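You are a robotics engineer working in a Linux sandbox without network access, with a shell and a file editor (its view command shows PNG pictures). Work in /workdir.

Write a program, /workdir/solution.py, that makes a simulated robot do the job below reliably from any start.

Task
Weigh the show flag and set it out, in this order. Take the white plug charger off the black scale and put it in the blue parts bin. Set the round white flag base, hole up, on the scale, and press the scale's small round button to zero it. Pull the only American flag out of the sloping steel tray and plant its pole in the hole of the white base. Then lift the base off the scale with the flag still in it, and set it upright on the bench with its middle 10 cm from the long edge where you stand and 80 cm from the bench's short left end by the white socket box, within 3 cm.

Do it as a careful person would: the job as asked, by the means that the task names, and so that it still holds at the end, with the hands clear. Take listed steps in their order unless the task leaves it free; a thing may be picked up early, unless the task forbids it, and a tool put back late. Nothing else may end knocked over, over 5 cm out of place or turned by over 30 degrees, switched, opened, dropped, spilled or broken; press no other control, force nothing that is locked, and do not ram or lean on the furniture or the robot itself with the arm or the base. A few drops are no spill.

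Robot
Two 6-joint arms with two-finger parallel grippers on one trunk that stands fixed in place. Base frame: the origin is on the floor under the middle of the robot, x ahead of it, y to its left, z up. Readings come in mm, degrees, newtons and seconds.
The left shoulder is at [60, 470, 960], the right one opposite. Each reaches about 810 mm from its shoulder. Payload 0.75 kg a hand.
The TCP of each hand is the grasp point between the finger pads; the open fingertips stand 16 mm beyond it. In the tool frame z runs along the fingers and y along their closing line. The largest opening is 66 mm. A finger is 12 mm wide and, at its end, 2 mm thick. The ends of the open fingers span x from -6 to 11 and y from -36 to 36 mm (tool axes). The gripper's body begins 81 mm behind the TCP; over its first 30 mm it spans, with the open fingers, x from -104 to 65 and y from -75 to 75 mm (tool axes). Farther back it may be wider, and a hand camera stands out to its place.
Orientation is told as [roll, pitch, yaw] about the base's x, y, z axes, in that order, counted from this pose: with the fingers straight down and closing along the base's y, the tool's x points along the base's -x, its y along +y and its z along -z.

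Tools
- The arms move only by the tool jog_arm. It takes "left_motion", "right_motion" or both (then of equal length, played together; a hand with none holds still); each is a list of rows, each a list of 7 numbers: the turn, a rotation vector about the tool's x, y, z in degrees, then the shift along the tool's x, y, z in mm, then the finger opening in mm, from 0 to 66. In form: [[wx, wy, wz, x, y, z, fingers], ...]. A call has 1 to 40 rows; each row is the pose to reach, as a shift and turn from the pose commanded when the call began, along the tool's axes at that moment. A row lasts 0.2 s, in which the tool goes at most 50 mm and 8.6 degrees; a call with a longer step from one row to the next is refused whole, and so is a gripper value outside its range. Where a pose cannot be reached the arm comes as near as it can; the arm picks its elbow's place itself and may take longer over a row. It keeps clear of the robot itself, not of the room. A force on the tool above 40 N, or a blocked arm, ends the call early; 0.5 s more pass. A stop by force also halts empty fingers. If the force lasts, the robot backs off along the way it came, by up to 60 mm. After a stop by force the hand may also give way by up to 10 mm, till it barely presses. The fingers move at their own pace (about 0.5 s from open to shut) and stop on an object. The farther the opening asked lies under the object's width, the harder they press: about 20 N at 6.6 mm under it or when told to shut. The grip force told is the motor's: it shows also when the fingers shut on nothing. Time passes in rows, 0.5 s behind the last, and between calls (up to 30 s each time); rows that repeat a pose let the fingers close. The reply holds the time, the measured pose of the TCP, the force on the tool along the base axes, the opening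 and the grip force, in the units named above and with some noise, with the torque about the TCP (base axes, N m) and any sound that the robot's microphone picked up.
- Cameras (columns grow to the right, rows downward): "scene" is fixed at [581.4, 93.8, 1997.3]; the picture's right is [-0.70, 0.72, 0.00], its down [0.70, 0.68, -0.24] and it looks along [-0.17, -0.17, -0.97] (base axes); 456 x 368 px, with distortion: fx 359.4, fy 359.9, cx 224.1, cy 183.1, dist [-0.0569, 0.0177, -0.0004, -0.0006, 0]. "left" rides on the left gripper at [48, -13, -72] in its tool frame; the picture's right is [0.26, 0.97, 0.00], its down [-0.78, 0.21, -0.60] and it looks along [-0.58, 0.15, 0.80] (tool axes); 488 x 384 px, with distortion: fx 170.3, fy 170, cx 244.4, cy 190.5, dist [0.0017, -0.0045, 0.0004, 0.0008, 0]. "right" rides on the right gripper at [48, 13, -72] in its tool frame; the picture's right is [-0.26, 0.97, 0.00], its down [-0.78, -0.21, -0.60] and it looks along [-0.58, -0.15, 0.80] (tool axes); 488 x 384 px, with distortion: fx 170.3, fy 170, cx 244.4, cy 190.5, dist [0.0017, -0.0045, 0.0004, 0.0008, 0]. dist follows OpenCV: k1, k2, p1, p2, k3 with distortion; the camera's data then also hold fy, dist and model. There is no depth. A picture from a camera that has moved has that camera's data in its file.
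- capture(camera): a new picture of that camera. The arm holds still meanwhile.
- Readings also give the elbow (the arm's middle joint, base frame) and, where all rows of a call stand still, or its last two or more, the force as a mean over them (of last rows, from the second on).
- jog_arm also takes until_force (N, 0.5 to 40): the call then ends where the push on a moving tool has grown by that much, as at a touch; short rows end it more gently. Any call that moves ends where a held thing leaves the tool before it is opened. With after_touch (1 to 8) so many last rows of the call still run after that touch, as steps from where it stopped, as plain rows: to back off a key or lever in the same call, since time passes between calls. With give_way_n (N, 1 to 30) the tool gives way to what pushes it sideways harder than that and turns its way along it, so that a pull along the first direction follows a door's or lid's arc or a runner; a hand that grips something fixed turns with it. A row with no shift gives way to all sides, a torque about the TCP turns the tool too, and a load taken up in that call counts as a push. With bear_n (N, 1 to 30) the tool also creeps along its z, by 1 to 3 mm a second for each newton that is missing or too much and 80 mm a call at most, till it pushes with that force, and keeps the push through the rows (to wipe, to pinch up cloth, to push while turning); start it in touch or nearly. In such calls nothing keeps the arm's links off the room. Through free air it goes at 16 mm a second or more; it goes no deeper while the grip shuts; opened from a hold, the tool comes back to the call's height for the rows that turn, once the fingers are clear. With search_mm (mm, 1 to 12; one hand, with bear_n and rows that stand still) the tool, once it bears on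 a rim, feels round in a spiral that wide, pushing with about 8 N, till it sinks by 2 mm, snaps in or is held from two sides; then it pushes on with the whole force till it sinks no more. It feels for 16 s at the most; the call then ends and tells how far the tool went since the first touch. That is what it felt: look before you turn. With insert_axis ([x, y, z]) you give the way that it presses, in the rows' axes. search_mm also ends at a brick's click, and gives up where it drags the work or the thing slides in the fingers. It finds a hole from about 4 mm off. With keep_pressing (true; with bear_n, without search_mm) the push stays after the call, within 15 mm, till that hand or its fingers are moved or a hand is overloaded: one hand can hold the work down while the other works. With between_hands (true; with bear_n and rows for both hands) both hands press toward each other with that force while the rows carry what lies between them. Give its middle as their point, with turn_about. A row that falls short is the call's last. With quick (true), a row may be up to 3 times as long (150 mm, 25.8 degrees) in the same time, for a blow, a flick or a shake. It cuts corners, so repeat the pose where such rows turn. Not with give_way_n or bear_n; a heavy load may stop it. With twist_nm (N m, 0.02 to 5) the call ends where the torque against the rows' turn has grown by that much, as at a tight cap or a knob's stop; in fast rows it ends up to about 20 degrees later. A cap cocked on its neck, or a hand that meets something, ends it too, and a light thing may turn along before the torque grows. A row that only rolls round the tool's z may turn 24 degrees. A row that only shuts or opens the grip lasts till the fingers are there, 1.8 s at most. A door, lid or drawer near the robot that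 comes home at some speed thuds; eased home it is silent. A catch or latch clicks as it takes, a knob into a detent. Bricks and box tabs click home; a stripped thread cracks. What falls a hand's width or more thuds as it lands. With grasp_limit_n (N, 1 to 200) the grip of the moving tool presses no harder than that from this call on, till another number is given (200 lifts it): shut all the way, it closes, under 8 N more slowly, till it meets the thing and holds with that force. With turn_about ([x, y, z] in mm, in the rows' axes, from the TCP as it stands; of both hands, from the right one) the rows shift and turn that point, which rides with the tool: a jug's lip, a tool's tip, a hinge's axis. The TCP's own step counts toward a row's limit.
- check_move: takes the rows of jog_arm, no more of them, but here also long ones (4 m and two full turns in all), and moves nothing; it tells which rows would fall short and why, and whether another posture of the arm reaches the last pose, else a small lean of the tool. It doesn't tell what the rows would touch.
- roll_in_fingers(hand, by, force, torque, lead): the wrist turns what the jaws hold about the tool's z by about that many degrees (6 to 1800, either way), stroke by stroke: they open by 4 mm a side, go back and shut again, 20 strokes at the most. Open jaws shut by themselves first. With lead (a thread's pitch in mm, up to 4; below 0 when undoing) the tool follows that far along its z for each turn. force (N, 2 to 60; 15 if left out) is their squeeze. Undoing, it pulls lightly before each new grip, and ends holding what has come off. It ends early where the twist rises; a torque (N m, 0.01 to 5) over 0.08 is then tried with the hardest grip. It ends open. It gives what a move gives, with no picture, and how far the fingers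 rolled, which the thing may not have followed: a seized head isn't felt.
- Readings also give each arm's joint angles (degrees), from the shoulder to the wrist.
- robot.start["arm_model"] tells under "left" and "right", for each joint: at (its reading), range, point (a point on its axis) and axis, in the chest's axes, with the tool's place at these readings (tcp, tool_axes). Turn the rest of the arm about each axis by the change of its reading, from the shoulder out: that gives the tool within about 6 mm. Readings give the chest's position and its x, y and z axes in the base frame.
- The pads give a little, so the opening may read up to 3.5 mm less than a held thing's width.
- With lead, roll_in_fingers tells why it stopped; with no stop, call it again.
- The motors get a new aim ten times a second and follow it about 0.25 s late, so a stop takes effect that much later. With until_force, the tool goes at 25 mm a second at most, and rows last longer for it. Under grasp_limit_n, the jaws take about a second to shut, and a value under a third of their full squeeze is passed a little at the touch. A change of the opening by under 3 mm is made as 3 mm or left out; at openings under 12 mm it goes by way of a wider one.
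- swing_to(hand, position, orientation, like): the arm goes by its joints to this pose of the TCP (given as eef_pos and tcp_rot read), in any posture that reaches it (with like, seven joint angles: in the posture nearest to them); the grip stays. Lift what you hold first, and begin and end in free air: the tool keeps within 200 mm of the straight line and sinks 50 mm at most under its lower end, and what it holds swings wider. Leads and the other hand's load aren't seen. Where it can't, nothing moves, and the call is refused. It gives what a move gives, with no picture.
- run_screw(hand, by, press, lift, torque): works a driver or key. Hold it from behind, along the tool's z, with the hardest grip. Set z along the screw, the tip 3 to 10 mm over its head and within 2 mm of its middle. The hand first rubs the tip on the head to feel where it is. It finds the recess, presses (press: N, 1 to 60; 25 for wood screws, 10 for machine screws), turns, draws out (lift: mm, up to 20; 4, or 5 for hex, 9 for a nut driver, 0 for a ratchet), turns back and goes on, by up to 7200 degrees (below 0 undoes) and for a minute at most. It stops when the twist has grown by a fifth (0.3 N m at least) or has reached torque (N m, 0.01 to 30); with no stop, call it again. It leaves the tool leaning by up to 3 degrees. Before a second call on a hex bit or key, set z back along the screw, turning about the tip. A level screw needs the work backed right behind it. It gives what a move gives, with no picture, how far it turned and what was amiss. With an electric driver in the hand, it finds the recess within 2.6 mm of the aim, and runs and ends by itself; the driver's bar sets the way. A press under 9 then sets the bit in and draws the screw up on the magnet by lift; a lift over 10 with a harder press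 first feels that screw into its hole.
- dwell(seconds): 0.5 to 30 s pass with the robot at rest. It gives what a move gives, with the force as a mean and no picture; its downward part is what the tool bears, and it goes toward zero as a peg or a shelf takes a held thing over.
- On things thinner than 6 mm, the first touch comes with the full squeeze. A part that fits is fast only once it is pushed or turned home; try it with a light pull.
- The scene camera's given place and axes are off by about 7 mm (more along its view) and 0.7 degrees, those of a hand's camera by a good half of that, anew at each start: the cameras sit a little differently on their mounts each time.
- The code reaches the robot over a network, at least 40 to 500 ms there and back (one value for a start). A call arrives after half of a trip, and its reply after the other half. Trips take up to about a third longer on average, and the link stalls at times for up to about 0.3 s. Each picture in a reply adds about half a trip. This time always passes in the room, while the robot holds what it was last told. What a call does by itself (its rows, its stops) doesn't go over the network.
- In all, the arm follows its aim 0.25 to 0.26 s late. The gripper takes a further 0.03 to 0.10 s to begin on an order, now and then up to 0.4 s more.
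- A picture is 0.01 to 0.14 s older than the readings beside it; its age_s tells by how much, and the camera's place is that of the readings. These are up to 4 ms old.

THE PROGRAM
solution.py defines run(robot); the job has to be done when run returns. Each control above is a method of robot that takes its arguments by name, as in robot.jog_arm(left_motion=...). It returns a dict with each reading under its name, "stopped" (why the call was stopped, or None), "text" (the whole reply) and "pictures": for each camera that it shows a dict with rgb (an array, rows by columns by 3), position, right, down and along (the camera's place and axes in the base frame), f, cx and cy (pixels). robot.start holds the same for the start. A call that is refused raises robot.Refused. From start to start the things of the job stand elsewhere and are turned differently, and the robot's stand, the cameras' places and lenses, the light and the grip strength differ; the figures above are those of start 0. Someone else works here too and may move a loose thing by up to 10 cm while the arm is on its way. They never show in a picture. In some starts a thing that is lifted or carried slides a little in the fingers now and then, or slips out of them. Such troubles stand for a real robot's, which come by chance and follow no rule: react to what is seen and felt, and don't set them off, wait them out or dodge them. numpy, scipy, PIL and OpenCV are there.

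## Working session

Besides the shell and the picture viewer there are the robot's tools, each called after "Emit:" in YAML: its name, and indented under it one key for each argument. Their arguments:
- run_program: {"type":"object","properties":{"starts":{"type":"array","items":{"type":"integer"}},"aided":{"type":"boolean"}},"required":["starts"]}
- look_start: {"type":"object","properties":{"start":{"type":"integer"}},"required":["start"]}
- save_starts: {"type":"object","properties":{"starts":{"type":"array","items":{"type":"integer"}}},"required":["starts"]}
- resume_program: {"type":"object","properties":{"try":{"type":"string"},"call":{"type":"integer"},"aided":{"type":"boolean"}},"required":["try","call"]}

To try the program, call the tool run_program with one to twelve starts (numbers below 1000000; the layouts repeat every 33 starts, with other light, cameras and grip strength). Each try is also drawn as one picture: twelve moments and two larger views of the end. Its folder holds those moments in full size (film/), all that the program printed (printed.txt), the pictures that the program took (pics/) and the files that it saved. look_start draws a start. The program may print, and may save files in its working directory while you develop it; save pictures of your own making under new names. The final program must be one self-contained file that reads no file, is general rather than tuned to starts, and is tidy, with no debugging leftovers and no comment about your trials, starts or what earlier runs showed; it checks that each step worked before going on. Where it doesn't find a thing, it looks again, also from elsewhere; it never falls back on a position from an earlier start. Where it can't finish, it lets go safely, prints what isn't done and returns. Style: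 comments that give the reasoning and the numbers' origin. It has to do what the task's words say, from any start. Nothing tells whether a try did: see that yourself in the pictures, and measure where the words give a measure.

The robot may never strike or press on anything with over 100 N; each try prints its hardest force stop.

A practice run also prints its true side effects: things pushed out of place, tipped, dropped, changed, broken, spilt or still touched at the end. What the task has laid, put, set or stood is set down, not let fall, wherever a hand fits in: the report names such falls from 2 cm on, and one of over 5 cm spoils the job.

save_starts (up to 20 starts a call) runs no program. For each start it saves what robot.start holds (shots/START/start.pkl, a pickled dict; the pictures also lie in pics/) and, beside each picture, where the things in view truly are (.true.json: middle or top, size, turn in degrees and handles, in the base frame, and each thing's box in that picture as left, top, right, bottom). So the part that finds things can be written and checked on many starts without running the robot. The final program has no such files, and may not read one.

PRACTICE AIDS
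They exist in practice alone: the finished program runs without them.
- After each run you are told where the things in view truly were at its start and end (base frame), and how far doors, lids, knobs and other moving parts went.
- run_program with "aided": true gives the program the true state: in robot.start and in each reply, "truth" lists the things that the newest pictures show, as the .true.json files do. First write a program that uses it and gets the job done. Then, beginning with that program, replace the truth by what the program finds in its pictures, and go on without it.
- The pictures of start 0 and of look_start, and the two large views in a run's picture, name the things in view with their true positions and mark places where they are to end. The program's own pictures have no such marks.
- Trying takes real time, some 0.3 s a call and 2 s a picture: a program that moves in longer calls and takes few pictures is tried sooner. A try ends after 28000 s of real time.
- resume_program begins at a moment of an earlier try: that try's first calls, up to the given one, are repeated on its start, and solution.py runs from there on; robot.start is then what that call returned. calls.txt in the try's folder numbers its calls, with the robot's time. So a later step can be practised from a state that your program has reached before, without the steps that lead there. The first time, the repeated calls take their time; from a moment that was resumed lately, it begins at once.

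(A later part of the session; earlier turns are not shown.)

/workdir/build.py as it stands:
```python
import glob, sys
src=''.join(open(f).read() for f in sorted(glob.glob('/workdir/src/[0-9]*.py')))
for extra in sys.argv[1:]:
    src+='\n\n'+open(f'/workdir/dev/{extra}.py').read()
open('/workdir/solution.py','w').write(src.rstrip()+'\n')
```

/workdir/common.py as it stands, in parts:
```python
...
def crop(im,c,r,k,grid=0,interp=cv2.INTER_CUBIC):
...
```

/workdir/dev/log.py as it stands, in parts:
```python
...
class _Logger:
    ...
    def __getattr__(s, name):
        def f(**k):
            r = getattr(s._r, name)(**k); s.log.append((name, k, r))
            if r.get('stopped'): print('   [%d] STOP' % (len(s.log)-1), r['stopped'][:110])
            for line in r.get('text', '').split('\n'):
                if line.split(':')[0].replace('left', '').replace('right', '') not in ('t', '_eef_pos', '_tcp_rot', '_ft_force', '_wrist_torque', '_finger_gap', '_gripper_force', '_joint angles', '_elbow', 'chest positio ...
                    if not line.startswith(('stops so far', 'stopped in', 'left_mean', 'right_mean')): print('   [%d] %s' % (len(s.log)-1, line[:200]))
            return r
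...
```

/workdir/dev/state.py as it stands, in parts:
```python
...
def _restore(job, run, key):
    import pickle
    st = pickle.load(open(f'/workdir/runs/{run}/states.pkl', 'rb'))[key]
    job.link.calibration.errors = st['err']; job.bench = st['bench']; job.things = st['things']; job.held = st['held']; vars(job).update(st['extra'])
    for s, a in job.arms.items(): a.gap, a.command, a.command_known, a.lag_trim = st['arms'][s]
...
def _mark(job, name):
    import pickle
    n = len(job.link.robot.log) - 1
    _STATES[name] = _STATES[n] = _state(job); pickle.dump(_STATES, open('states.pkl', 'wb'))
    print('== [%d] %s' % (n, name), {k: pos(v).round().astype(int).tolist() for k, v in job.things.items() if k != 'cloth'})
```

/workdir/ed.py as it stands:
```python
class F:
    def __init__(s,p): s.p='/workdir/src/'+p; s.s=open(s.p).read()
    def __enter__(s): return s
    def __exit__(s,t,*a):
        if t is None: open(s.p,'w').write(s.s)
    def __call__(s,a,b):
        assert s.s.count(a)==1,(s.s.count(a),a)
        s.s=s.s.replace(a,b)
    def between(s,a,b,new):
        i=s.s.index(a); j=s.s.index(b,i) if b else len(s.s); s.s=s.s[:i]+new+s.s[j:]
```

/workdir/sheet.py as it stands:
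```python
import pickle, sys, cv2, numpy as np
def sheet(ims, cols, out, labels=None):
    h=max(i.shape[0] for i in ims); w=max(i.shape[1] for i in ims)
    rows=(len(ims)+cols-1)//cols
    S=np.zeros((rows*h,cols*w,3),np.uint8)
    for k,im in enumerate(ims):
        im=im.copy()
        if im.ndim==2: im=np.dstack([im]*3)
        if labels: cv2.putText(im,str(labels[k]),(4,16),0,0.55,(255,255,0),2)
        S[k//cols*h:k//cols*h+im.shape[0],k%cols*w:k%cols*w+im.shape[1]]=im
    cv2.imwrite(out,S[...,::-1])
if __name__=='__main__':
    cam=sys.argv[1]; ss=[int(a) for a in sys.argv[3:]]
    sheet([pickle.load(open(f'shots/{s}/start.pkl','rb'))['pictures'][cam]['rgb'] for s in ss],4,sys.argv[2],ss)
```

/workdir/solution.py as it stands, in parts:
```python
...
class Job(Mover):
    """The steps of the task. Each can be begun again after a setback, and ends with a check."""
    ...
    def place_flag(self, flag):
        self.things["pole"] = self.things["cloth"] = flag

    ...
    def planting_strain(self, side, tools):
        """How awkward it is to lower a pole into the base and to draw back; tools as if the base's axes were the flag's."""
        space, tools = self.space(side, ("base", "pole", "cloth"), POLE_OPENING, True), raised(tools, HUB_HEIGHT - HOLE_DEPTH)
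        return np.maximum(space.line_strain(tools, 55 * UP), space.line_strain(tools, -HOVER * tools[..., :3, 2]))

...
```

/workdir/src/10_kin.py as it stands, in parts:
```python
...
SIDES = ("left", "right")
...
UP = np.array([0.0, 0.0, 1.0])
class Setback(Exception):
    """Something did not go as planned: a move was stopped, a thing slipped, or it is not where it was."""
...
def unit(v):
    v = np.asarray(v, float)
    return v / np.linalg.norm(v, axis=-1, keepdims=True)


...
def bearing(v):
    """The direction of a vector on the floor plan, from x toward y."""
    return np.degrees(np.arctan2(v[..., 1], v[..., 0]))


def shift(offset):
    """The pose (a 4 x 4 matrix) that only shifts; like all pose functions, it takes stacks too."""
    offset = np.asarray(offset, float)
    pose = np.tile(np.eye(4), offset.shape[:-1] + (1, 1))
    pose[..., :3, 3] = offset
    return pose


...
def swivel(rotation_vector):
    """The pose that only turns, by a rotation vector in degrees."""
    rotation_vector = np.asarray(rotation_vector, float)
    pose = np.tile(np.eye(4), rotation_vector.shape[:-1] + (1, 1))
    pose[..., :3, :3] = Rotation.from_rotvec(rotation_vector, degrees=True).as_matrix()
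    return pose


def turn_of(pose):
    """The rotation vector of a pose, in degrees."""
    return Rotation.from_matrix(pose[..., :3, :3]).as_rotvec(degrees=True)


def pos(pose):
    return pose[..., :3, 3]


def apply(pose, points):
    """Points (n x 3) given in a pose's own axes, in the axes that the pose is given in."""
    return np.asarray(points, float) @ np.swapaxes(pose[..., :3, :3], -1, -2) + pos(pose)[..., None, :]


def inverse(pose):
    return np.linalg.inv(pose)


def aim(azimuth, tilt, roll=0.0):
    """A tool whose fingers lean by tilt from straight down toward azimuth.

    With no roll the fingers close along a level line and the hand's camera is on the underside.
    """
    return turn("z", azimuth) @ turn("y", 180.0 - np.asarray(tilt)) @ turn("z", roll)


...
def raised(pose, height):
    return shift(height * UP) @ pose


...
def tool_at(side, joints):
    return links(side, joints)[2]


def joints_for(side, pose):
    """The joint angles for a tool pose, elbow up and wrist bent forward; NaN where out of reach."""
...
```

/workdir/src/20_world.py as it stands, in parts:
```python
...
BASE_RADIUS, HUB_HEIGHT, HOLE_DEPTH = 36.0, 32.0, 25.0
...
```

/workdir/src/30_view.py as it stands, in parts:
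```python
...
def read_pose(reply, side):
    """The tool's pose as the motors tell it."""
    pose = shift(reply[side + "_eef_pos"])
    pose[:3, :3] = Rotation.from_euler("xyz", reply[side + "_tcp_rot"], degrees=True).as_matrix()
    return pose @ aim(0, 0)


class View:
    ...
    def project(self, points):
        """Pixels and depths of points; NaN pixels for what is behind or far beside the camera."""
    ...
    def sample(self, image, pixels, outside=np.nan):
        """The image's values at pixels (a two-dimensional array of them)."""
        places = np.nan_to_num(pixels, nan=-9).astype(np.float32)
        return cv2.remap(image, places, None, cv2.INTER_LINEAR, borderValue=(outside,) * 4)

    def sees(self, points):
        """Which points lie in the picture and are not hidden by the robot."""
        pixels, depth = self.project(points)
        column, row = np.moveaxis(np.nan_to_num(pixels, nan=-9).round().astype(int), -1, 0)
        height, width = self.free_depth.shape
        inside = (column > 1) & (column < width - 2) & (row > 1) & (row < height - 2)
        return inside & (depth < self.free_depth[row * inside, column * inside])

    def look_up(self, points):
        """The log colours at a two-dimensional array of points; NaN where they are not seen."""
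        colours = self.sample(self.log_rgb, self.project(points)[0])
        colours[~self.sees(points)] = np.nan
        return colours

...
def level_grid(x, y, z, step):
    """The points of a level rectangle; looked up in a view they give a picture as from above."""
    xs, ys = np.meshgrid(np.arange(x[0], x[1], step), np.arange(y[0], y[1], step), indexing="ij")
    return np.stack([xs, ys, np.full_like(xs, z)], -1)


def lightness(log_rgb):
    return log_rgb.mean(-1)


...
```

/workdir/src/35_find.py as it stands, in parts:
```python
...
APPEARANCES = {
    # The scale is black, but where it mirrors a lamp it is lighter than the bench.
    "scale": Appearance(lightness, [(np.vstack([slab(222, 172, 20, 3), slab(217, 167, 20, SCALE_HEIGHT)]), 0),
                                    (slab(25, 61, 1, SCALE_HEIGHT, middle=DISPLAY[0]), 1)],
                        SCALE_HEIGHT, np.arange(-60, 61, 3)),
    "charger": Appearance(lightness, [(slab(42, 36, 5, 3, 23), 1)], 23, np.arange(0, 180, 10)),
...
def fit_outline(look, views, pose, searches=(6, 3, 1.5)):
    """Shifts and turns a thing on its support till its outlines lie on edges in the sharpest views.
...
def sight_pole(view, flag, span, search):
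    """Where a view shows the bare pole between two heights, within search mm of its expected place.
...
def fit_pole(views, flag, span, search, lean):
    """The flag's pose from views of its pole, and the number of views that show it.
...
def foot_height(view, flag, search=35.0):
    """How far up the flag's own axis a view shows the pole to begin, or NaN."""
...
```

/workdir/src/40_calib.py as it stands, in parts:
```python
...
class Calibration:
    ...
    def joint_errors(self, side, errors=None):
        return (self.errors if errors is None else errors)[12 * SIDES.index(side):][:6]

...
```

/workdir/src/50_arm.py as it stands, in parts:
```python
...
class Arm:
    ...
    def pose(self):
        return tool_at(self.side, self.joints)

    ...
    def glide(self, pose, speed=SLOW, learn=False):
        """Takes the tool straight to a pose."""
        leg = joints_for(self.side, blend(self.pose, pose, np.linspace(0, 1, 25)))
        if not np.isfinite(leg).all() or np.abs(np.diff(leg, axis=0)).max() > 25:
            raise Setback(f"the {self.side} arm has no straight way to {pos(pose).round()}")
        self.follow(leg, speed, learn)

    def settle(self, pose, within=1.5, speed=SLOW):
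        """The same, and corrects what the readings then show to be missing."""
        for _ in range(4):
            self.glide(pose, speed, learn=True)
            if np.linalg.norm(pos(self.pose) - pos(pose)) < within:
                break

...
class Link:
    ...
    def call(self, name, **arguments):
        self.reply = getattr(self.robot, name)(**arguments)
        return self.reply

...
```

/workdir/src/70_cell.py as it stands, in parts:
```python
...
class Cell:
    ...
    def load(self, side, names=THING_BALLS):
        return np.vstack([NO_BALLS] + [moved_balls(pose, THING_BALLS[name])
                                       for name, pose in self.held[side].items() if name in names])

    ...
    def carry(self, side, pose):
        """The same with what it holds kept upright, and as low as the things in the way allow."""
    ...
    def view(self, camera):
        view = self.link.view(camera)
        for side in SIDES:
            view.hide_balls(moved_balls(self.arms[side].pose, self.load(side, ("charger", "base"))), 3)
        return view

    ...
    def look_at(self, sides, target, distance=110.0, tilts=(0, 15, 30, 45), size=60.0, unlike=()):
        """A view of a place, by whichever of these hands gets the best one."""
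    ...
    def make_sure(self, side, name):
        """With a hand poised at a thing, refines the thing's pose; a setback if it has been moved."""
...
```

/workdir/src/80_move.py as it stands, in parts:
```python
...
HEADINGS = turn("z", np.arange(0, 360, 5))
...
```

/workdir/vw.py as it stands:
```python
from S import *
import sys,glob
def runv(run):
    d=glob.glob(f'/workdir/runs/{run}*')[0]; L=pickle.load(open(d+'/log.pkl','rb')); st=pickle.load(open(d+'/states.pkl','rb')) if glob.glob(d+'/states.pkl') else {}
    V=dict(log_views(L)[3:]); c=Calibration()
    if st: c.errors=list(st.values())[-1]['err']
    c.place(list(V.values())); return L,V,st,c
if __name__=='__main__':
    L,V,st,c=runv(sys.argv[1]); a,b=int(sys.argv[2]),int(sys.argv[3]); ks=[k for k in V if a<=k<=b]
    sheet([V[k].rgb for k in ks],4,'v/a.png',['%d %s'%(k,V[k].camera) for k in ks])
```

View /workdir/v/a.png

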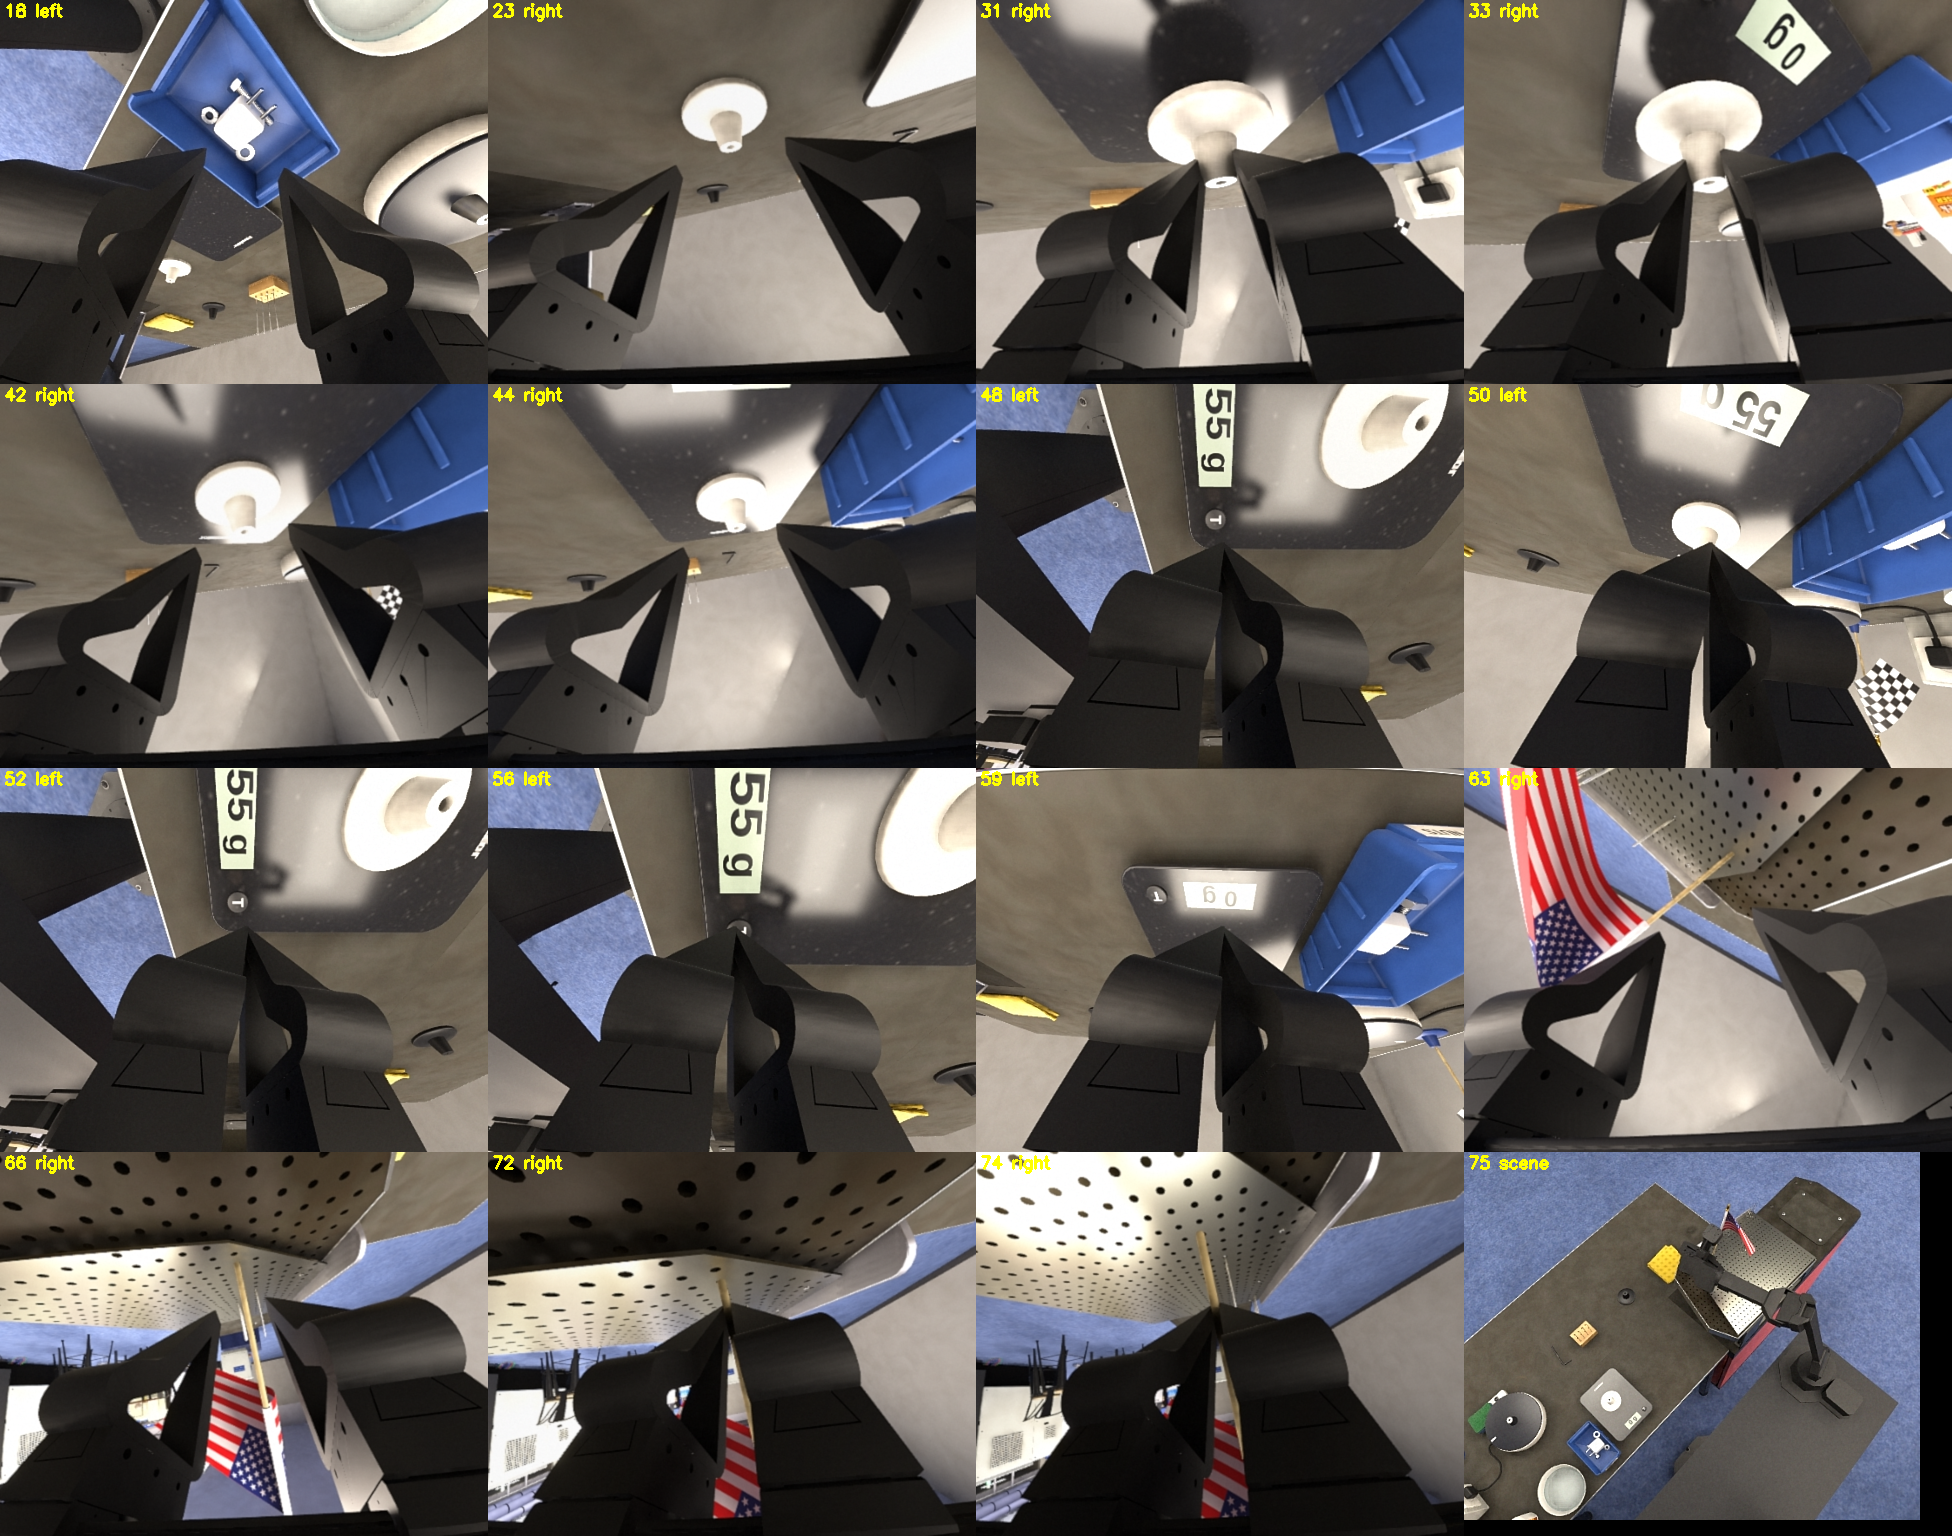

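```bash
cd /workdir && export OMP_NUM_THREADS=1 && python - <<'E'
from ed import F
with F('35_find.py') as r:
    r('''        if min(map(len, parts)) < 20:
            return pose, np.nan
''','''        if len(parts[0]) < 20:
            return pose, np.nan
        parts = [part for part in parts if len(part) >= 20]
''')
    r('''    parts: list         # convex parts: their''','''    parts: list         # convex parts, the whole first: their''')
with F('70_cell.py') as r:
    r('''        """The same with what it holds kept upright, and as low as the things in the way allow."""
        arm = self.arms[side]
''','''        """The same with what it holds kept upright, and as low as the things in the way allow."""
        arm = self.arms[side]
        lean = np.degrees(np.cross(arm.pose[:3, :3] @ pose[2, :3], UP))
        if np.linalg.norm(lean) > 3:
            arm.glide(shift(pos(arm.pose)) @ swivel(lean) @ shift(-pos(arm.pose)) @ arm.pose)
''')
E
sed -i "s/'left_mean', 'right_mean')/'left_mean', 'right_mean', 'left_mean force')/" dev/log.py
cat > dev/t6.py <<'E'
def run(robot):
    job = Job(robot); _restore(job, '012_start1', 'pull_flag'); self = job
    side = 'right'; arm = self.arms[side]; grip = inverse(self.held[side]["pole"])
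    tools = self.things["base"] @ HEADINGS @ grip
    costs = self.planting_strain(side, tools) + np.linalg.norm(turn_of(inverse(arm.pose) @ tools), axis=1) / 200
    tool = raised(tools[np.argmin(costs)], HUB_HEIGHT + 10)
    self.carry(side, raised(tool, 25))
    tool = self.make_sure(side, 'base') @ tool
    arm.settle(tool, 1)
    own = self.view(side); eyes = [own.eye]
    hole = pos(self.things['base']) + 45 * UP
    views = [own]
    for d, tilts in ((70, (45, 60)), (70, (30, 45)), (150, (45, 60)), (250, (45, 60))):
        views.append(self.look_at(['left'], hole, d, tilts, 20, [own.eye] + [v.eye for v in views[1:2]]))
    views.append(self.view(side))
    _mark(job, 'hover')
E
python build.py state t6 log; python -c "import solution"
```

```text
(no output)
```

Emit:
resume_program:
  try: "012_start1"
  call: 135
  aided: true

```text
start 1: the program ran to its end; ended at 408 s after 23 calls; force stops 0; side effects: flag is still touched; picture: runs/013_start1/film.png
truly, at the start (base frame, mm): plug charger middle [480.0, 86.0, 820.0], turned 90.0 degrees; parts bin middle [430.0, 216.0, 822.0], turned -90.0 degrees; flag desk stand middle [555.0, -126.0, 806.0], turned -102.0 degrees; kitchen scale pan top [508.0, 66.0, 808.0], turned -90.0 degrees; kitchen scale tare button middle [404.0, 11.0, 809.0], slid to -0.0 (shut 0.0, open 2.0); small american flag middle [539.0, -480.0, 1082.0], turned -57.0 degrees; white stand's hole top [555.0, -126.0, 797.0], turned -102.0 degrees; demo bench top [710.0, -40.0, 790.0], turned 90.0 degrees; degreaser spray trigger middle [397.0, 584.0, 1015.0], turned to -0.0 degrees (shut 0.0, open 20.0); degreaser spray middle [410.0, 550.0, 925.0], turned -70.0 degrees; sponge bowl middle [410.0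, 375.0, 815.0], turned 90.0 degrees; flag cloth middle [500.0, -528.0, 1110.0], its own corners [[541.0, -486.0, 1093.0], [463.0, -561.0, 1035.0], [428.0, -497.0, 1094.0], [540.0, -510.0, 1191.0]], 41% lying open; display turntable plug middle [605.0, 579.0, 880.0], turned 0.0 degrees; bolt middle [430.0, 231.0, 803.0], turned 0.0 degrees
truly, at the end (base frame, mm): plug charger middle [433.0, 220.0, 815.0], turned 95.0 degrees; parts bin middle [430.0, 216.0, 822.0], turned -90.0 degrees; flag desk stand middle [507.0, 72.0, 824.0], turned -63.0 degrees; kitchen scale pan top [508.0, 66.0, 808.0], turned -90.0 degrees; kitchen scale tare button middle [404.0, 11.0, 809.0], slid to -0.0 (shut 0.0, open 2.0); small american flag middle [507.0, 75.0, 996.0], turned 49.0 degrees; white stand's hole top [507.0, 72.0, 815.0], turned -63.0 degrees; demo bench top [710.0, -40.0, 790.0], turned 90.0 degrees; kitchen scale middle [490.0, 66.0, 799.0], turned -90.0 degrees; flag cloth middle [545.0, 46.0, 1029.0], its own corners [[510.0, 78.0, 1008.0], [589.0, 18.0, 957.0], [515.0, -20.0, 999.0], [512.0, 76.0, 1109.0]], 48% lying open; washer middle [463.0, 187.0, 795.0], turned 0.0 degrees; nut middle [407.0, 191.0, 798.0], turned 7.0 degrees; bolt middle [430.0, 231.0, 803.0], turned 0.0 degrees; locating pin middle [752.0, -3.0, 845.0], turned 90.0 degrees; sponge bowl middle [410.0, 375.0, 815.0], turned 90.0 degrees; locating pin middle [752.0, -21.0, 845.0], turned 90.0 degrees
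truly, parts that move: kitchen scale tare button slides from 0 (shut) to 2 (open) mm: -0 at the start, -0 to -0 on the way, -0 at the end; degreaser spray trigger turns from 0 (shut) to 20 (open) degrees: -0 at the start, -0 to -0 on the way, -0 at the end; turntable plate turns from 0 (shut) to 360 (open) degrees: 0.3 at the start, 0.3 to 0.3 on the way, 0.3 at the end
== [23] hover {'scale': [491, 63, 790], 'bin': [432, 215, 790], 'base': [509, 70, 809]}
calls 23 pics 8 cpu 1
```

```bash
cd /workdir && export OMP_NUM_THREADS=1 && cat > tg.py <<'E'
from vw import *
L,V,st,c=runv('013_start1'); s=st['hover']; o=s['things']; ims=[]; full=[]
flag=tool_at('right',joints_for('right',read_pose([r for n,k,r in L if 'left_eef_pos' in r][-1],'right'))+c.joint_errors('right'))@s['held']['right']['pole']
for k,v in V.items():
    P=v.project(np.array([pos(o['base'])+32*UP,pos(flag)]))[0]; r=int(170*48/np.linalg.norm(v.eye-pos(flag))); z=max(1,200//r)
    cr=C.crop(v.rgb,P[0],r,z); Q=((P-[int(P[0,0])-r,int(P[0,1])-r])*z+(z-1)/2)
    #for q in Q: cv2.circle(cr,np.round(q*8).astype(int).tolist(),8,(255,0,0),-1,cv2.LINE_AA,3)
    ims.append(cv2.resize(cr,(400,400)))
    p,sh=fit_outline(APPEARANCES['base'],[v],o['base']); sg=sight_pole(v,flag,(3,40),8)
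    d=v.eye-pos(flag)
    print(k,v.camera,'dist %.0f az %.0f el %.0f'%(np.linalg.norm(d),bearing(d),np.degrees(np.arcsin(unit(d)[2]))),'base',pos(p)[:2],'%.2f'%sh,'foot %.1f'%foot_height(v,flag), None if sg is None else (sg[0],(sg[1]-pos(p))@sg[0]))
sheet(ims,4,'v/a.png',list(V))
E
python tg.py
```

```text
13 right dist 110 az -168 el 30 base [508.13  68.46] 0.79 foot -10.6 (array([-0.2 ,  0.98,  0.01]), array([2.23, 3.24]))
15 left dist 149 az 107 el 24 base [508.1   70.64] 0.66 foot -17.3 (array([0.96, 0.29, 0.01]), array([-0.21,  0.82]))
17 left dist 148 az 64 el 60 base [508.52  69.34] 0.96 foot -5.8 (array([ 0.9 , -0.44, -0.  ]), array([-3.3 , -2.53]))
20 left dist 225 az 77 el 33 base [508.59  70.35] 0.67 foot -3.0 (array([ 0.98, -0.22,  0.  ]), array([-2.59, -0.9 ]))
22 left dist 322 az 92 el 37 base [509.16  72.99] 0.54 foot -2.4 (array([1.  , 0.03, 0.01]), array([-3.07, -1.06]))
23 right dist 115 az -169 el 33 base [508.7   68.65] 0.76 foot -2.0 (array([-0.19,  0.98,  0.01]), array([4.32, 4.85]))
```

View /workdir/v/a.png

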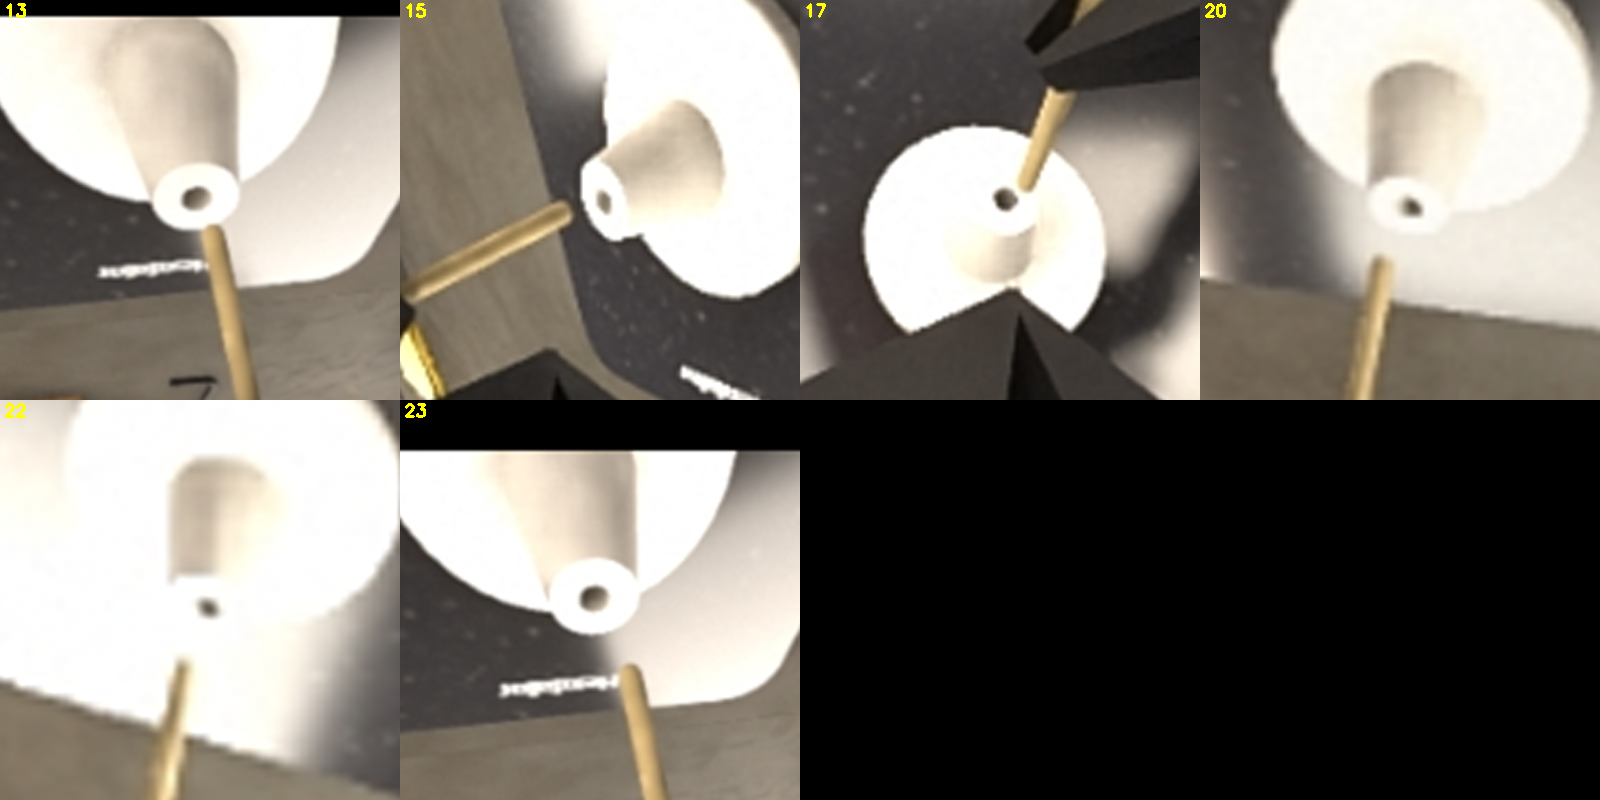

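```bash
cd /workdir && export OMP_NUM_THREADS=1 && python - <<'E'
from vw import *
L,V,st,c=runv('013_start1')
for i,(n,k,r) in enumerate(L):
    if 'left_eef_pos' in r: print(i,n,[a for a in (k or {}) if 'motion' in a or a=='hand'], len(list(k.values())[0]) if n=='jog_arm' else '', '%.1f'%r['t'],r['right_eef_pos'],r['right_tcp_rot'],r['right_finger_gap'],r['right_ft_force'])
    else: print(i,n,k, list(r['pictures'].values())[0]['position'], list(r['pictures'].values())[0].get('age_s'))
E
```

```text
0 start []  344.5 [539.6, -469.4, 1058.0] [0.5, -40.6, -83.6] 3.3 [0.1, 0.4, -7.8]
1 jog_arm ['right_motion'] 19 348.9 [538.1, -469.4, 1056.4] [-1.7, -54.3, -81.9] 3.3 [3.6, 0.6, 5.1]
2 jog_arm ['right_motion'] 10 351.8 [634.1, -462.1, 1062.5] [-1.8, -54.3, -59.3] 3.3 [-24.6, -5.8, -5.5]
3 jog_arm ['right_motion'] 25 357.3 [745.2, -376.0, 1016.4] [-1.4, -55.4, -4.1] 3.3 [-26.9, -6.1, -4.6]
4 jog_arm ['right_motion'] 38 365.5 [499.5, 72.1, 929.5] [-1.6, -54.7, 23.6] 3.3 [-11.3, -20.7, 0.7]
5 capture {'camera': 'right'} [414.8  52.4 930.1] 0.02
6 jog_arm ['left_motion'] 28 371.9 [499.4, 73.0, 929.4] [-1.5, -54.7, 23.5] 3.3 [-9.4, -18.8, 1.1]
7 capture {'camera': 'left'} [497.1 230.6 908.7] 0.045
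8 jog_arm ['left_motion'] 28 378.2 [499.2, 73.7, 929.5] [-1.5, -54.7, 23.5] 3.3 [-7.0, -13.1, 1.0]
9 jog_arm ['right_motion'] 6 380.0 [499.0, 75.7, 909.3] [-1.3, -54.9, 23.6] 3.3 [1.8, 3.7, 5.7]
10 jog_arm ['right_motion'] 2 381.0 [499.3, 75.6, 904.7] [-1.7, -54.9, 23.8] 3.3 [-12.7, -21.5, 2.9]
11 jog_arm ['right_motion'] 2 381.9 [501.6, 76.0, 908.6] [-0.9, -55.6, 23.1] 3.3 [10.2, 19.2, -6.5]
12 jog_arm ['right_motion'] 2 382.9 [498.5, 75.6, 907.1] [-1.6, -55.0, 23.5] 3.3 [3.9, 7.1, -6.7]
13 capture {'camera': 'right'} [413.6  55.6 907. ] 0.027
14 jog_arm ['left_motion'] 25 388.7 [498.3, 75.9, 909.6] [-1.3, -55.2, 23.3] 3.3 [5.0, 8.1, -5.4]
15 capture {'camera': 'left'} [465.  203.1 915.8] 0.048
16 jog_arm ['left_motion'] 28 395.0 [498.3, 76.3, 912.0] [-1.1, -55.3, 23.1] 3.3 [4.9, 7.1, -3.9]
17 capture {'camera': 'left'} [532.9 139.6 981.5] 0.049
18 jog_arm ['left_motion'] 40 403.7 [498.2, 76.8, 914.6] [-0.9, -55.5, 22.9] 3.3 [3.8, 7.0, -3.5]
19 jog_arm ['left_motion'] 4 405.1 [498.2, 76.9, 914.9] [-0.9, -55.5, 22.9] 3.3 [3.3, 7.1, -3.6]
20 capture {'camera': 'left'} [547.1 257.1 979.3] 0.022
21 jog_arm ['left_motion'] 8 407.4 [498.1, 77.0, 915.6] [-0.8, -55.6, 22.9] 3.3 [4.0, 6.4, -4.4]
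22 capture {'camera': 'left'} [ 497.7  330.8 1048.2] 0.022
23 capture {'camera': 'right'} [413.   57.  914.8] 0.047
```

```bash
cd /workdir && export OMP_NUM_THREADS=1 && cat > tcreep.py <<'E'
from S import *
import glob
def track(L):
    """per reply: t, side -> (command joints or None, told joints, moved)"""
    cmd={s:None for s in SIDES}; out=[]
    for n,k,r in L:
        if 'left_eef_pos' not in r: continue
        moved=set()
        if n=='swing_to':
            P=shift(k['position']); P[:3,:3]=Rotation.from_euler('xyz',k['orientation'],degrees=True).as_matrix(); cmd[k['hand']]=P@aim(0,0); moved.add(k['hand'])
        if n=='jog_arm':
            for s in SIDES:
                if s+'_motion' in k:
                    moved.add(s); row=k[s+'_motion'][-1]
                    if cmd[s] is not None: cmd[s]=cmd[s]@shift(row[3:6])@swivel(row[:3])
                    if r['stopped'] or 'bear_n' in k: cmd[s]=None
        out.append((r['t'],{s:(None if cmd[s] is None else joints_for(s,cmd[s]),joints_for(s,read_pose(r,s)),s in moved) for s in SIDES}))
    return out
if __name__=='__main__':
  for d in sorted(glob.glob('runs/01[01]_*')):
    T=track(pickle.load(open(d+'/log.pkl','rb')))
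    for s in SIDES:
        seg=[]
        for t,e in T+[(0,{s:(None,None,True)})]:
            c,q,m=e[s]
            if m:
                if len(seg)>6 and seg[-1][0]-seg[0][0]>45:
                    ts=np.array([a[0] for a in seg])-seg[0][0]; Q=np.array([a[1] for a in seg]); res=[]
                    for j in range(6):
                        f=least_squares(lambda p:p[0]+p[1]*np.exp(-ts/np.exp(p[2]))-Q[:,j],[Q[-1,j],Q[0,j]-Q[-1,j],3],bounds=([-9,-9,-1],[9,9,6])).x
                        res.append('%5.2f%+5.2f t%3.0f'%(f[0],f[1],np.exp(f[2])))
                    print(d[5:],s[0],'%3.0fs'%ts[-1],' | '.join(res), seg[0][2].round())
                seg=[]
            if c is not None: seg.append((t,q-c,q))
E
python tcreep.py
```

```text
010_start0 l 109s  0.05-0.39 t 76 |  0.03+0.66 t 46 |  0.49-0.44 t  7 |  0.03-0.21 t  0 | -0.07+0.32 t 41 |  0.50-0.91 t403 [ 10. -39.  95.   0. 100.   0.]
010_start0 r 104s  0.65-0.70 t403 |  0.02+0.87 t 45 |  0.35-0.60 t 10 | -1.11+1.09 t403 |  0.08+0.14 t 23 |  0.02+0.08 t  1 [-10. -38.  95.  -0. 100.  -0.]
010_start11 l 122s -0.55-0.32 t 12 |  0.08+0.72 t 40 |  0.46-0.44 t  8 |  0.23+0.19 t 17 |  0.13+0.24 t 11 | -0.41-0.23 t 24 [  9. -39.  95.   1. 100.  -0.]
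010_start11 r  77s  0.04-0.13 t  0 |  0.15+0.67 t 54 |  0.09+0.34 t  8 |  0.10-0.02 t 14 |  0.26+0.25 t 10 | -0.11+0.05 t 14 [-10. -38.  94.  -0. 100.   0.]
010_start2 l  72s -0.04+0.21 t 69 |  0.10+0.62 t 37 |  0.35-0.32 t 11 |  0.09-0.13 t 92 |  0.04+0.21 t 16 | -0.16+0.23 t 27 [ 10. -39.  95.   0. 100.  -0.]
010_start2 r  88s -0.42+0.38 t 21 |  0.02+0.83 t 67 |  0.20-0.36 t 13 |  0.50-0.14 t 29 |  0.12+0.22 t 33 | -0.29+0.28 t 28 [-10. -39.  95.   0. 100.  -0.]
010_start20 l 106s -0.05-0.27 t 71 |  0.17+0.79 t 40 |  0.31-0.46 t  8 |  0.20-0.13 t 24 |  0.05+0.35 t 14 |  0.16-0.26 t403 [ 10. -38.  95.   0. 100.   0.]
010_start20 r 107s  0.23+0.41 t  6 |  0.01+0.57 t 38 |  0.54+0.53 t 10 | -0.27-0.23 t  6 |  0.01-0.28 t 17 |  0.44+0.23 t  6 [-10. -39.  95.  -0. 100.   0.]
010_start23 l 110s -0.11-0.25 t  3 |  0.16+0.81 t 46 |  0.27-0.34 t 12 |  0.56-0.64 t245 |  0.20+0.21 t 22 | -0.05-0.08 t  1 [ 10. -38.  95.  -0. 100.   0.]
010_start23 r  90s -0.10+0.29 t 32 |  0.22+0.69 t 42 |  0.22-0.27 t  9 |  0.13-0.21 t 38 |  0.21-0.15 t 13 | -0.10-0.04 t  9 [-10. -38.  95.  -0. 100.   0.]
010_start9 l  84s  0.14+0.10 t 72 |  0.18+0.72 t 34 |  0.40-0.55 t 10 | -0.12-0.03 t 33 |  0.01+0.41 t 28 |  0.12+0.07 t 35 [ 10. -38.  95.  -0. 100.   0.]
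010_start9 r  87s -0.11+0.19 t 21 | -0.00+0.95 t 69 |  0.22+0.54 t  9 |  0.07-0.08 t 22 |  0.17+0.01 t 48 | -0.27+0.16 t 21 [-10. -38.  95.  -0. 100.   0.]
011_start1 l  75s -1.99+1.78 t403 |  0.03+0.57 t 40 |  0.19-0.40 t  9 |  1.91-1.65 t403 |  0.41+0.30 t 12 | -1.60+1.59 t403 [ 10. -39.  95.   0. 100.  -0.]
011_start1 r 158s  0.31-0.58 t 33 |  0.19+0.85 t 38 |  0.70+0.37 t  4 |  0.02+0.51 t 26 | -0.34-0.20 t  3 |  0.20-0.25 t 37 [-10. -38.  95.   0. 100.  -0.]
```

```bash
cd /workdir && export OMP_NUM_THREADS=1 && python - <<'E'
from ed import F
with F('35_find.py') as r:
    r('''def foot_height(''','''def sight_hole(view, base, search=6.0):
    """Where a view shows the dark hole in the white hub's top, or None."""
    step, reach = 0.25, search + 6
    grid = apply(base, level_grid((-reach, reach + step), (-reach, reach + step), HUB_HEIGHT, step))
    light = lightness(view.look_up(grid))
    if not np.isfinite(light).all():
        return None
    dark = np.clip(np.percentile(light, 90) - light, 0, 0.3)    # the hole's lit side counts like its shaded one
    radius = np.hypot(*np.mgrid[-24:25, -24:25]) * step
    inside, ring = radius < HOLE_WIDTH / 2, (radius > HOLE_WIDTH / 2 + 0.5) & (radius < 6)
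    fit = cv2.matchTemplate(dark, np.float32(inside / inside.sum() - ring / ring.sum()), cv2.TM_CCORR)
    if fit.max() < 0.08:
        return None
    return np.average(grid[24:-24, 24:-24].reshape(-1, 3), 0, np.maximum(fit - 0.8 * fit.max(), 0).ravel())


def foot_height(''')
with F('20_world.py') as r:
    r('BASE_RADIUS, HUB_HEIGHT, HOLE_DEPTH = 36.0, 32.0, 25.0','HUB_HEIGHT, HOLE_WIDTH, HOLE_DEPTH = 32.0, 6.0, 25.0')
E
cat > tg.py <<'E'
from vw import *
L,V,st,c=runv('013_start1'); s=st['hover']; o=s['things']; A=[];B=[]
for k,v in V.items():
    if k<13: continue
    r=[r for n,_,r in L[:k] if 'left_eef_pos' in r][-1]
    flag=tool_at('right',joints_for('right',read_pose(r,'right'))+c.joint_errors('right'))@s['held']['right']['pole']
    p,sh=fit_outline(APPEARANCES['base'],[v],o['base']); h=sight_hole(v,o['base'])
    f,n=fit_pole([v],flag,(4,40),8,2); ac=unit(np.cross(UP,pos(flag)-v.eye))
    A.append(ac[:2]); B.append([(pos(f)-pos(flag))@ac,(h-pos(o['base']))@ac,(pos(p)-pos(o['base']))@ac]); 
    print(k,n,np.array(B[-1]),'along',(h-pos(o['base']))@np.cross(ac,UP),'foot %.1f'%foot_height(v,f),pos(flag)-pos(o['base']))
A=np.array(A);B=np.array(B)
for b in (B[:,0]-B[:,1],B[:,0]-B[:,2]):
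    x=np.linalg.lstsq(A,b,rcond=None)[0]; print(x,b-A@x)
E
python tg.py
```

```text
13 1 [ 0.69 -1.47 -1.67] along -1.7519999256094894 foot -2.0 [-1.94 -0.64 40.92]
15 1 [ 0.71 -0.3  -0.41] along -0.6230071932194687 foot nan [-2.01 -0.1  43.42]Traceback (most recent call last):
  File "/workdir/tg.py", line 9, in <module>
    A.append(ac[:2]); B.append([(pos(f)-pos(flag))@ac,(h-pos(o['base']))@ac,(pos(p)-pos(o['base']))@ac]);
                                                       ~^~~~~~~~~~~~~~~
TypeError: unsupported operand type(s) for -: 'NoneType' and 'float'
```

```bash
cd /workdir && export OMP_NUM_THREADS=1 && python - <<'E'
from ed import F
with F('35_find.py') as r:
    r('''    light = lightness(view.look_up(grid))
    if not np.isfinite(light).all():
        return None
    dark =''','''    if view.sees(grid).mean() < 0.6:
        return None
    light = lightness(view.sample(view.log_rgb, view.project(grid)[0], 6.0))
    dark =''')
E
python tg.py
```

```text
13 1 [ 0.69 -1.47 -1.67] along -1.7519999256094894 foot -2.0 [-1.94 -0.64 40.92]
15 1 [ 0.71 -0.3  -0.41] along -0.6230071932194687 foot nan [-2.01 -0.1  43.42]
17 1 [-1.15  0.16  0.28] along 0.7512336980324473 foot -3.2 [-1.97  0.44 45.81]
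20 1 [-0.87  0.69 -0.07] along 0.08452058140863103 foot -2.5 [-1.93  1.22 48.71]
22 1 [-0.94 -0.54  0.6 ] along 0.378316843893738 foot -2.4 [-1.94  1.42 49.42]
23 1 [ 0.39 -1.34 -1.59] along -1.6192633754208132 foot -2.5 [-1.94  1.42 49.42]
[-0.4   2.11] [ 0.01  0.78 -0.04 -0.72 -0.08 -0.42]
[-0.5   2.22] [ 0.08  0.96 -0.02  0.17 -1.11 -0.3 ]
```

```bash
cd /workdir && export OMP_NUM_THREADS=1 && python - <<'E'
from ed import F
with F('90_job.py') as r:
    r('''

def persist(''','''
    def sight_in(self, side, views):
        """Refits the held pole and the base's hole in the same views, so that the cameras' errors cancel."""
        arm, base = self.arms[side], self.things["base"]
        grip = apply(inverse(self.flag), [pos(arm.pose)])[0, 2]
        holes = [(unit(np.cross(UP, pos(base) - view.eye))[:2], hole[:2]) for view in views
                 if (hole := sight_hole(view, base)) is not None]
        flag, count = fit_pole(views, self.flag, (4, grip - 15), 8, 3)
        if min(count, len(holes)) < 2:
            raise Setback("the pole and the hole are not both to be seen from two sides")
        across, spots = map(np.array, zip(*holes))
        self.things["base"] = shift([*np.linalg.lstsq(across, (across * spots).sum(1), rcond=None)[0], base[2, 3]])
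        heights = [height for view in views if np.isfinite(height := foot_height(view, flag))]
        self.place_flag(flag @ shift(np.median(heights or [0]) * UP), side)
        return heights


def persist(''')
    r('''    def place_flag(self, flag):
        self.things["pole"] = self.things["cloth"] = flag
''','''    def place_flag(self, flag, side=None):
        """Notes the flag's pose: standing free, or in that hand."""
        if side:
            self.held[side] = dict.fromkeys(("pole", "cloth"), inverse(self.arms[side].pose) @ flag)
        else:
            self.things["pole"] = self.things["cloth"] = flag
''')
E
cat > dev/t6.py <<'E'
def run(robot):
    job = Job(robot); _restore(job, '013_start1', 'hover'); self = job
    side = 'right'; arm = self.arms[side]
    self.look_at(['left'], pos(self.things['base']) + 40 * UP, 60, (45, 60), 20, [self.view(side).eye])
    def target(h, off=(0, 0)):
        f = self.flag; lean = swivel(np.degrees(np.cross(f[:3, 2], UP)))
        return shift(pos(self.things['base']) + [*off, HUB_HEIGHT + h]) @ lean @ shift(-pos(f)) @ arm.pose
    def rel(): return pos(self.flag) - pos(self.things['base']) - HUB_HEIGHT * UP
    for off in ((0, 0), (1, 0), (0, 1.5), (-2, 0), (0, -2.5), (3, 0)):
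        self.link.call('dwell', seconds=0.5)
        b0 = pos(self.things['base']); f0 = pos(self.flag)
        hs = self.sight_in(side, [self.view(c) for c in SIDES])
        print('off', off, 'base moved', pos(self.things['base']) - b0, 'foot', pos(self.flag) - f0, 'lean', self.flag[:2, 2] * 57.3, np.array(hs))
        arm.glide(target(25, off))
        for h in (12, 3, -4, -10):
            arm.glide(target(h, off), learn=h > 0); print('    h', h, rel(), self.link.reply[side + '_ft_force'])
        self.view('left'); self.view('right')
        arm.glide(target(12))
E
python build.py state t6 log; python -c "import solution"; tail -1 runs/013_start1/calls.txt
```

```text
158 407.6 s capture
```

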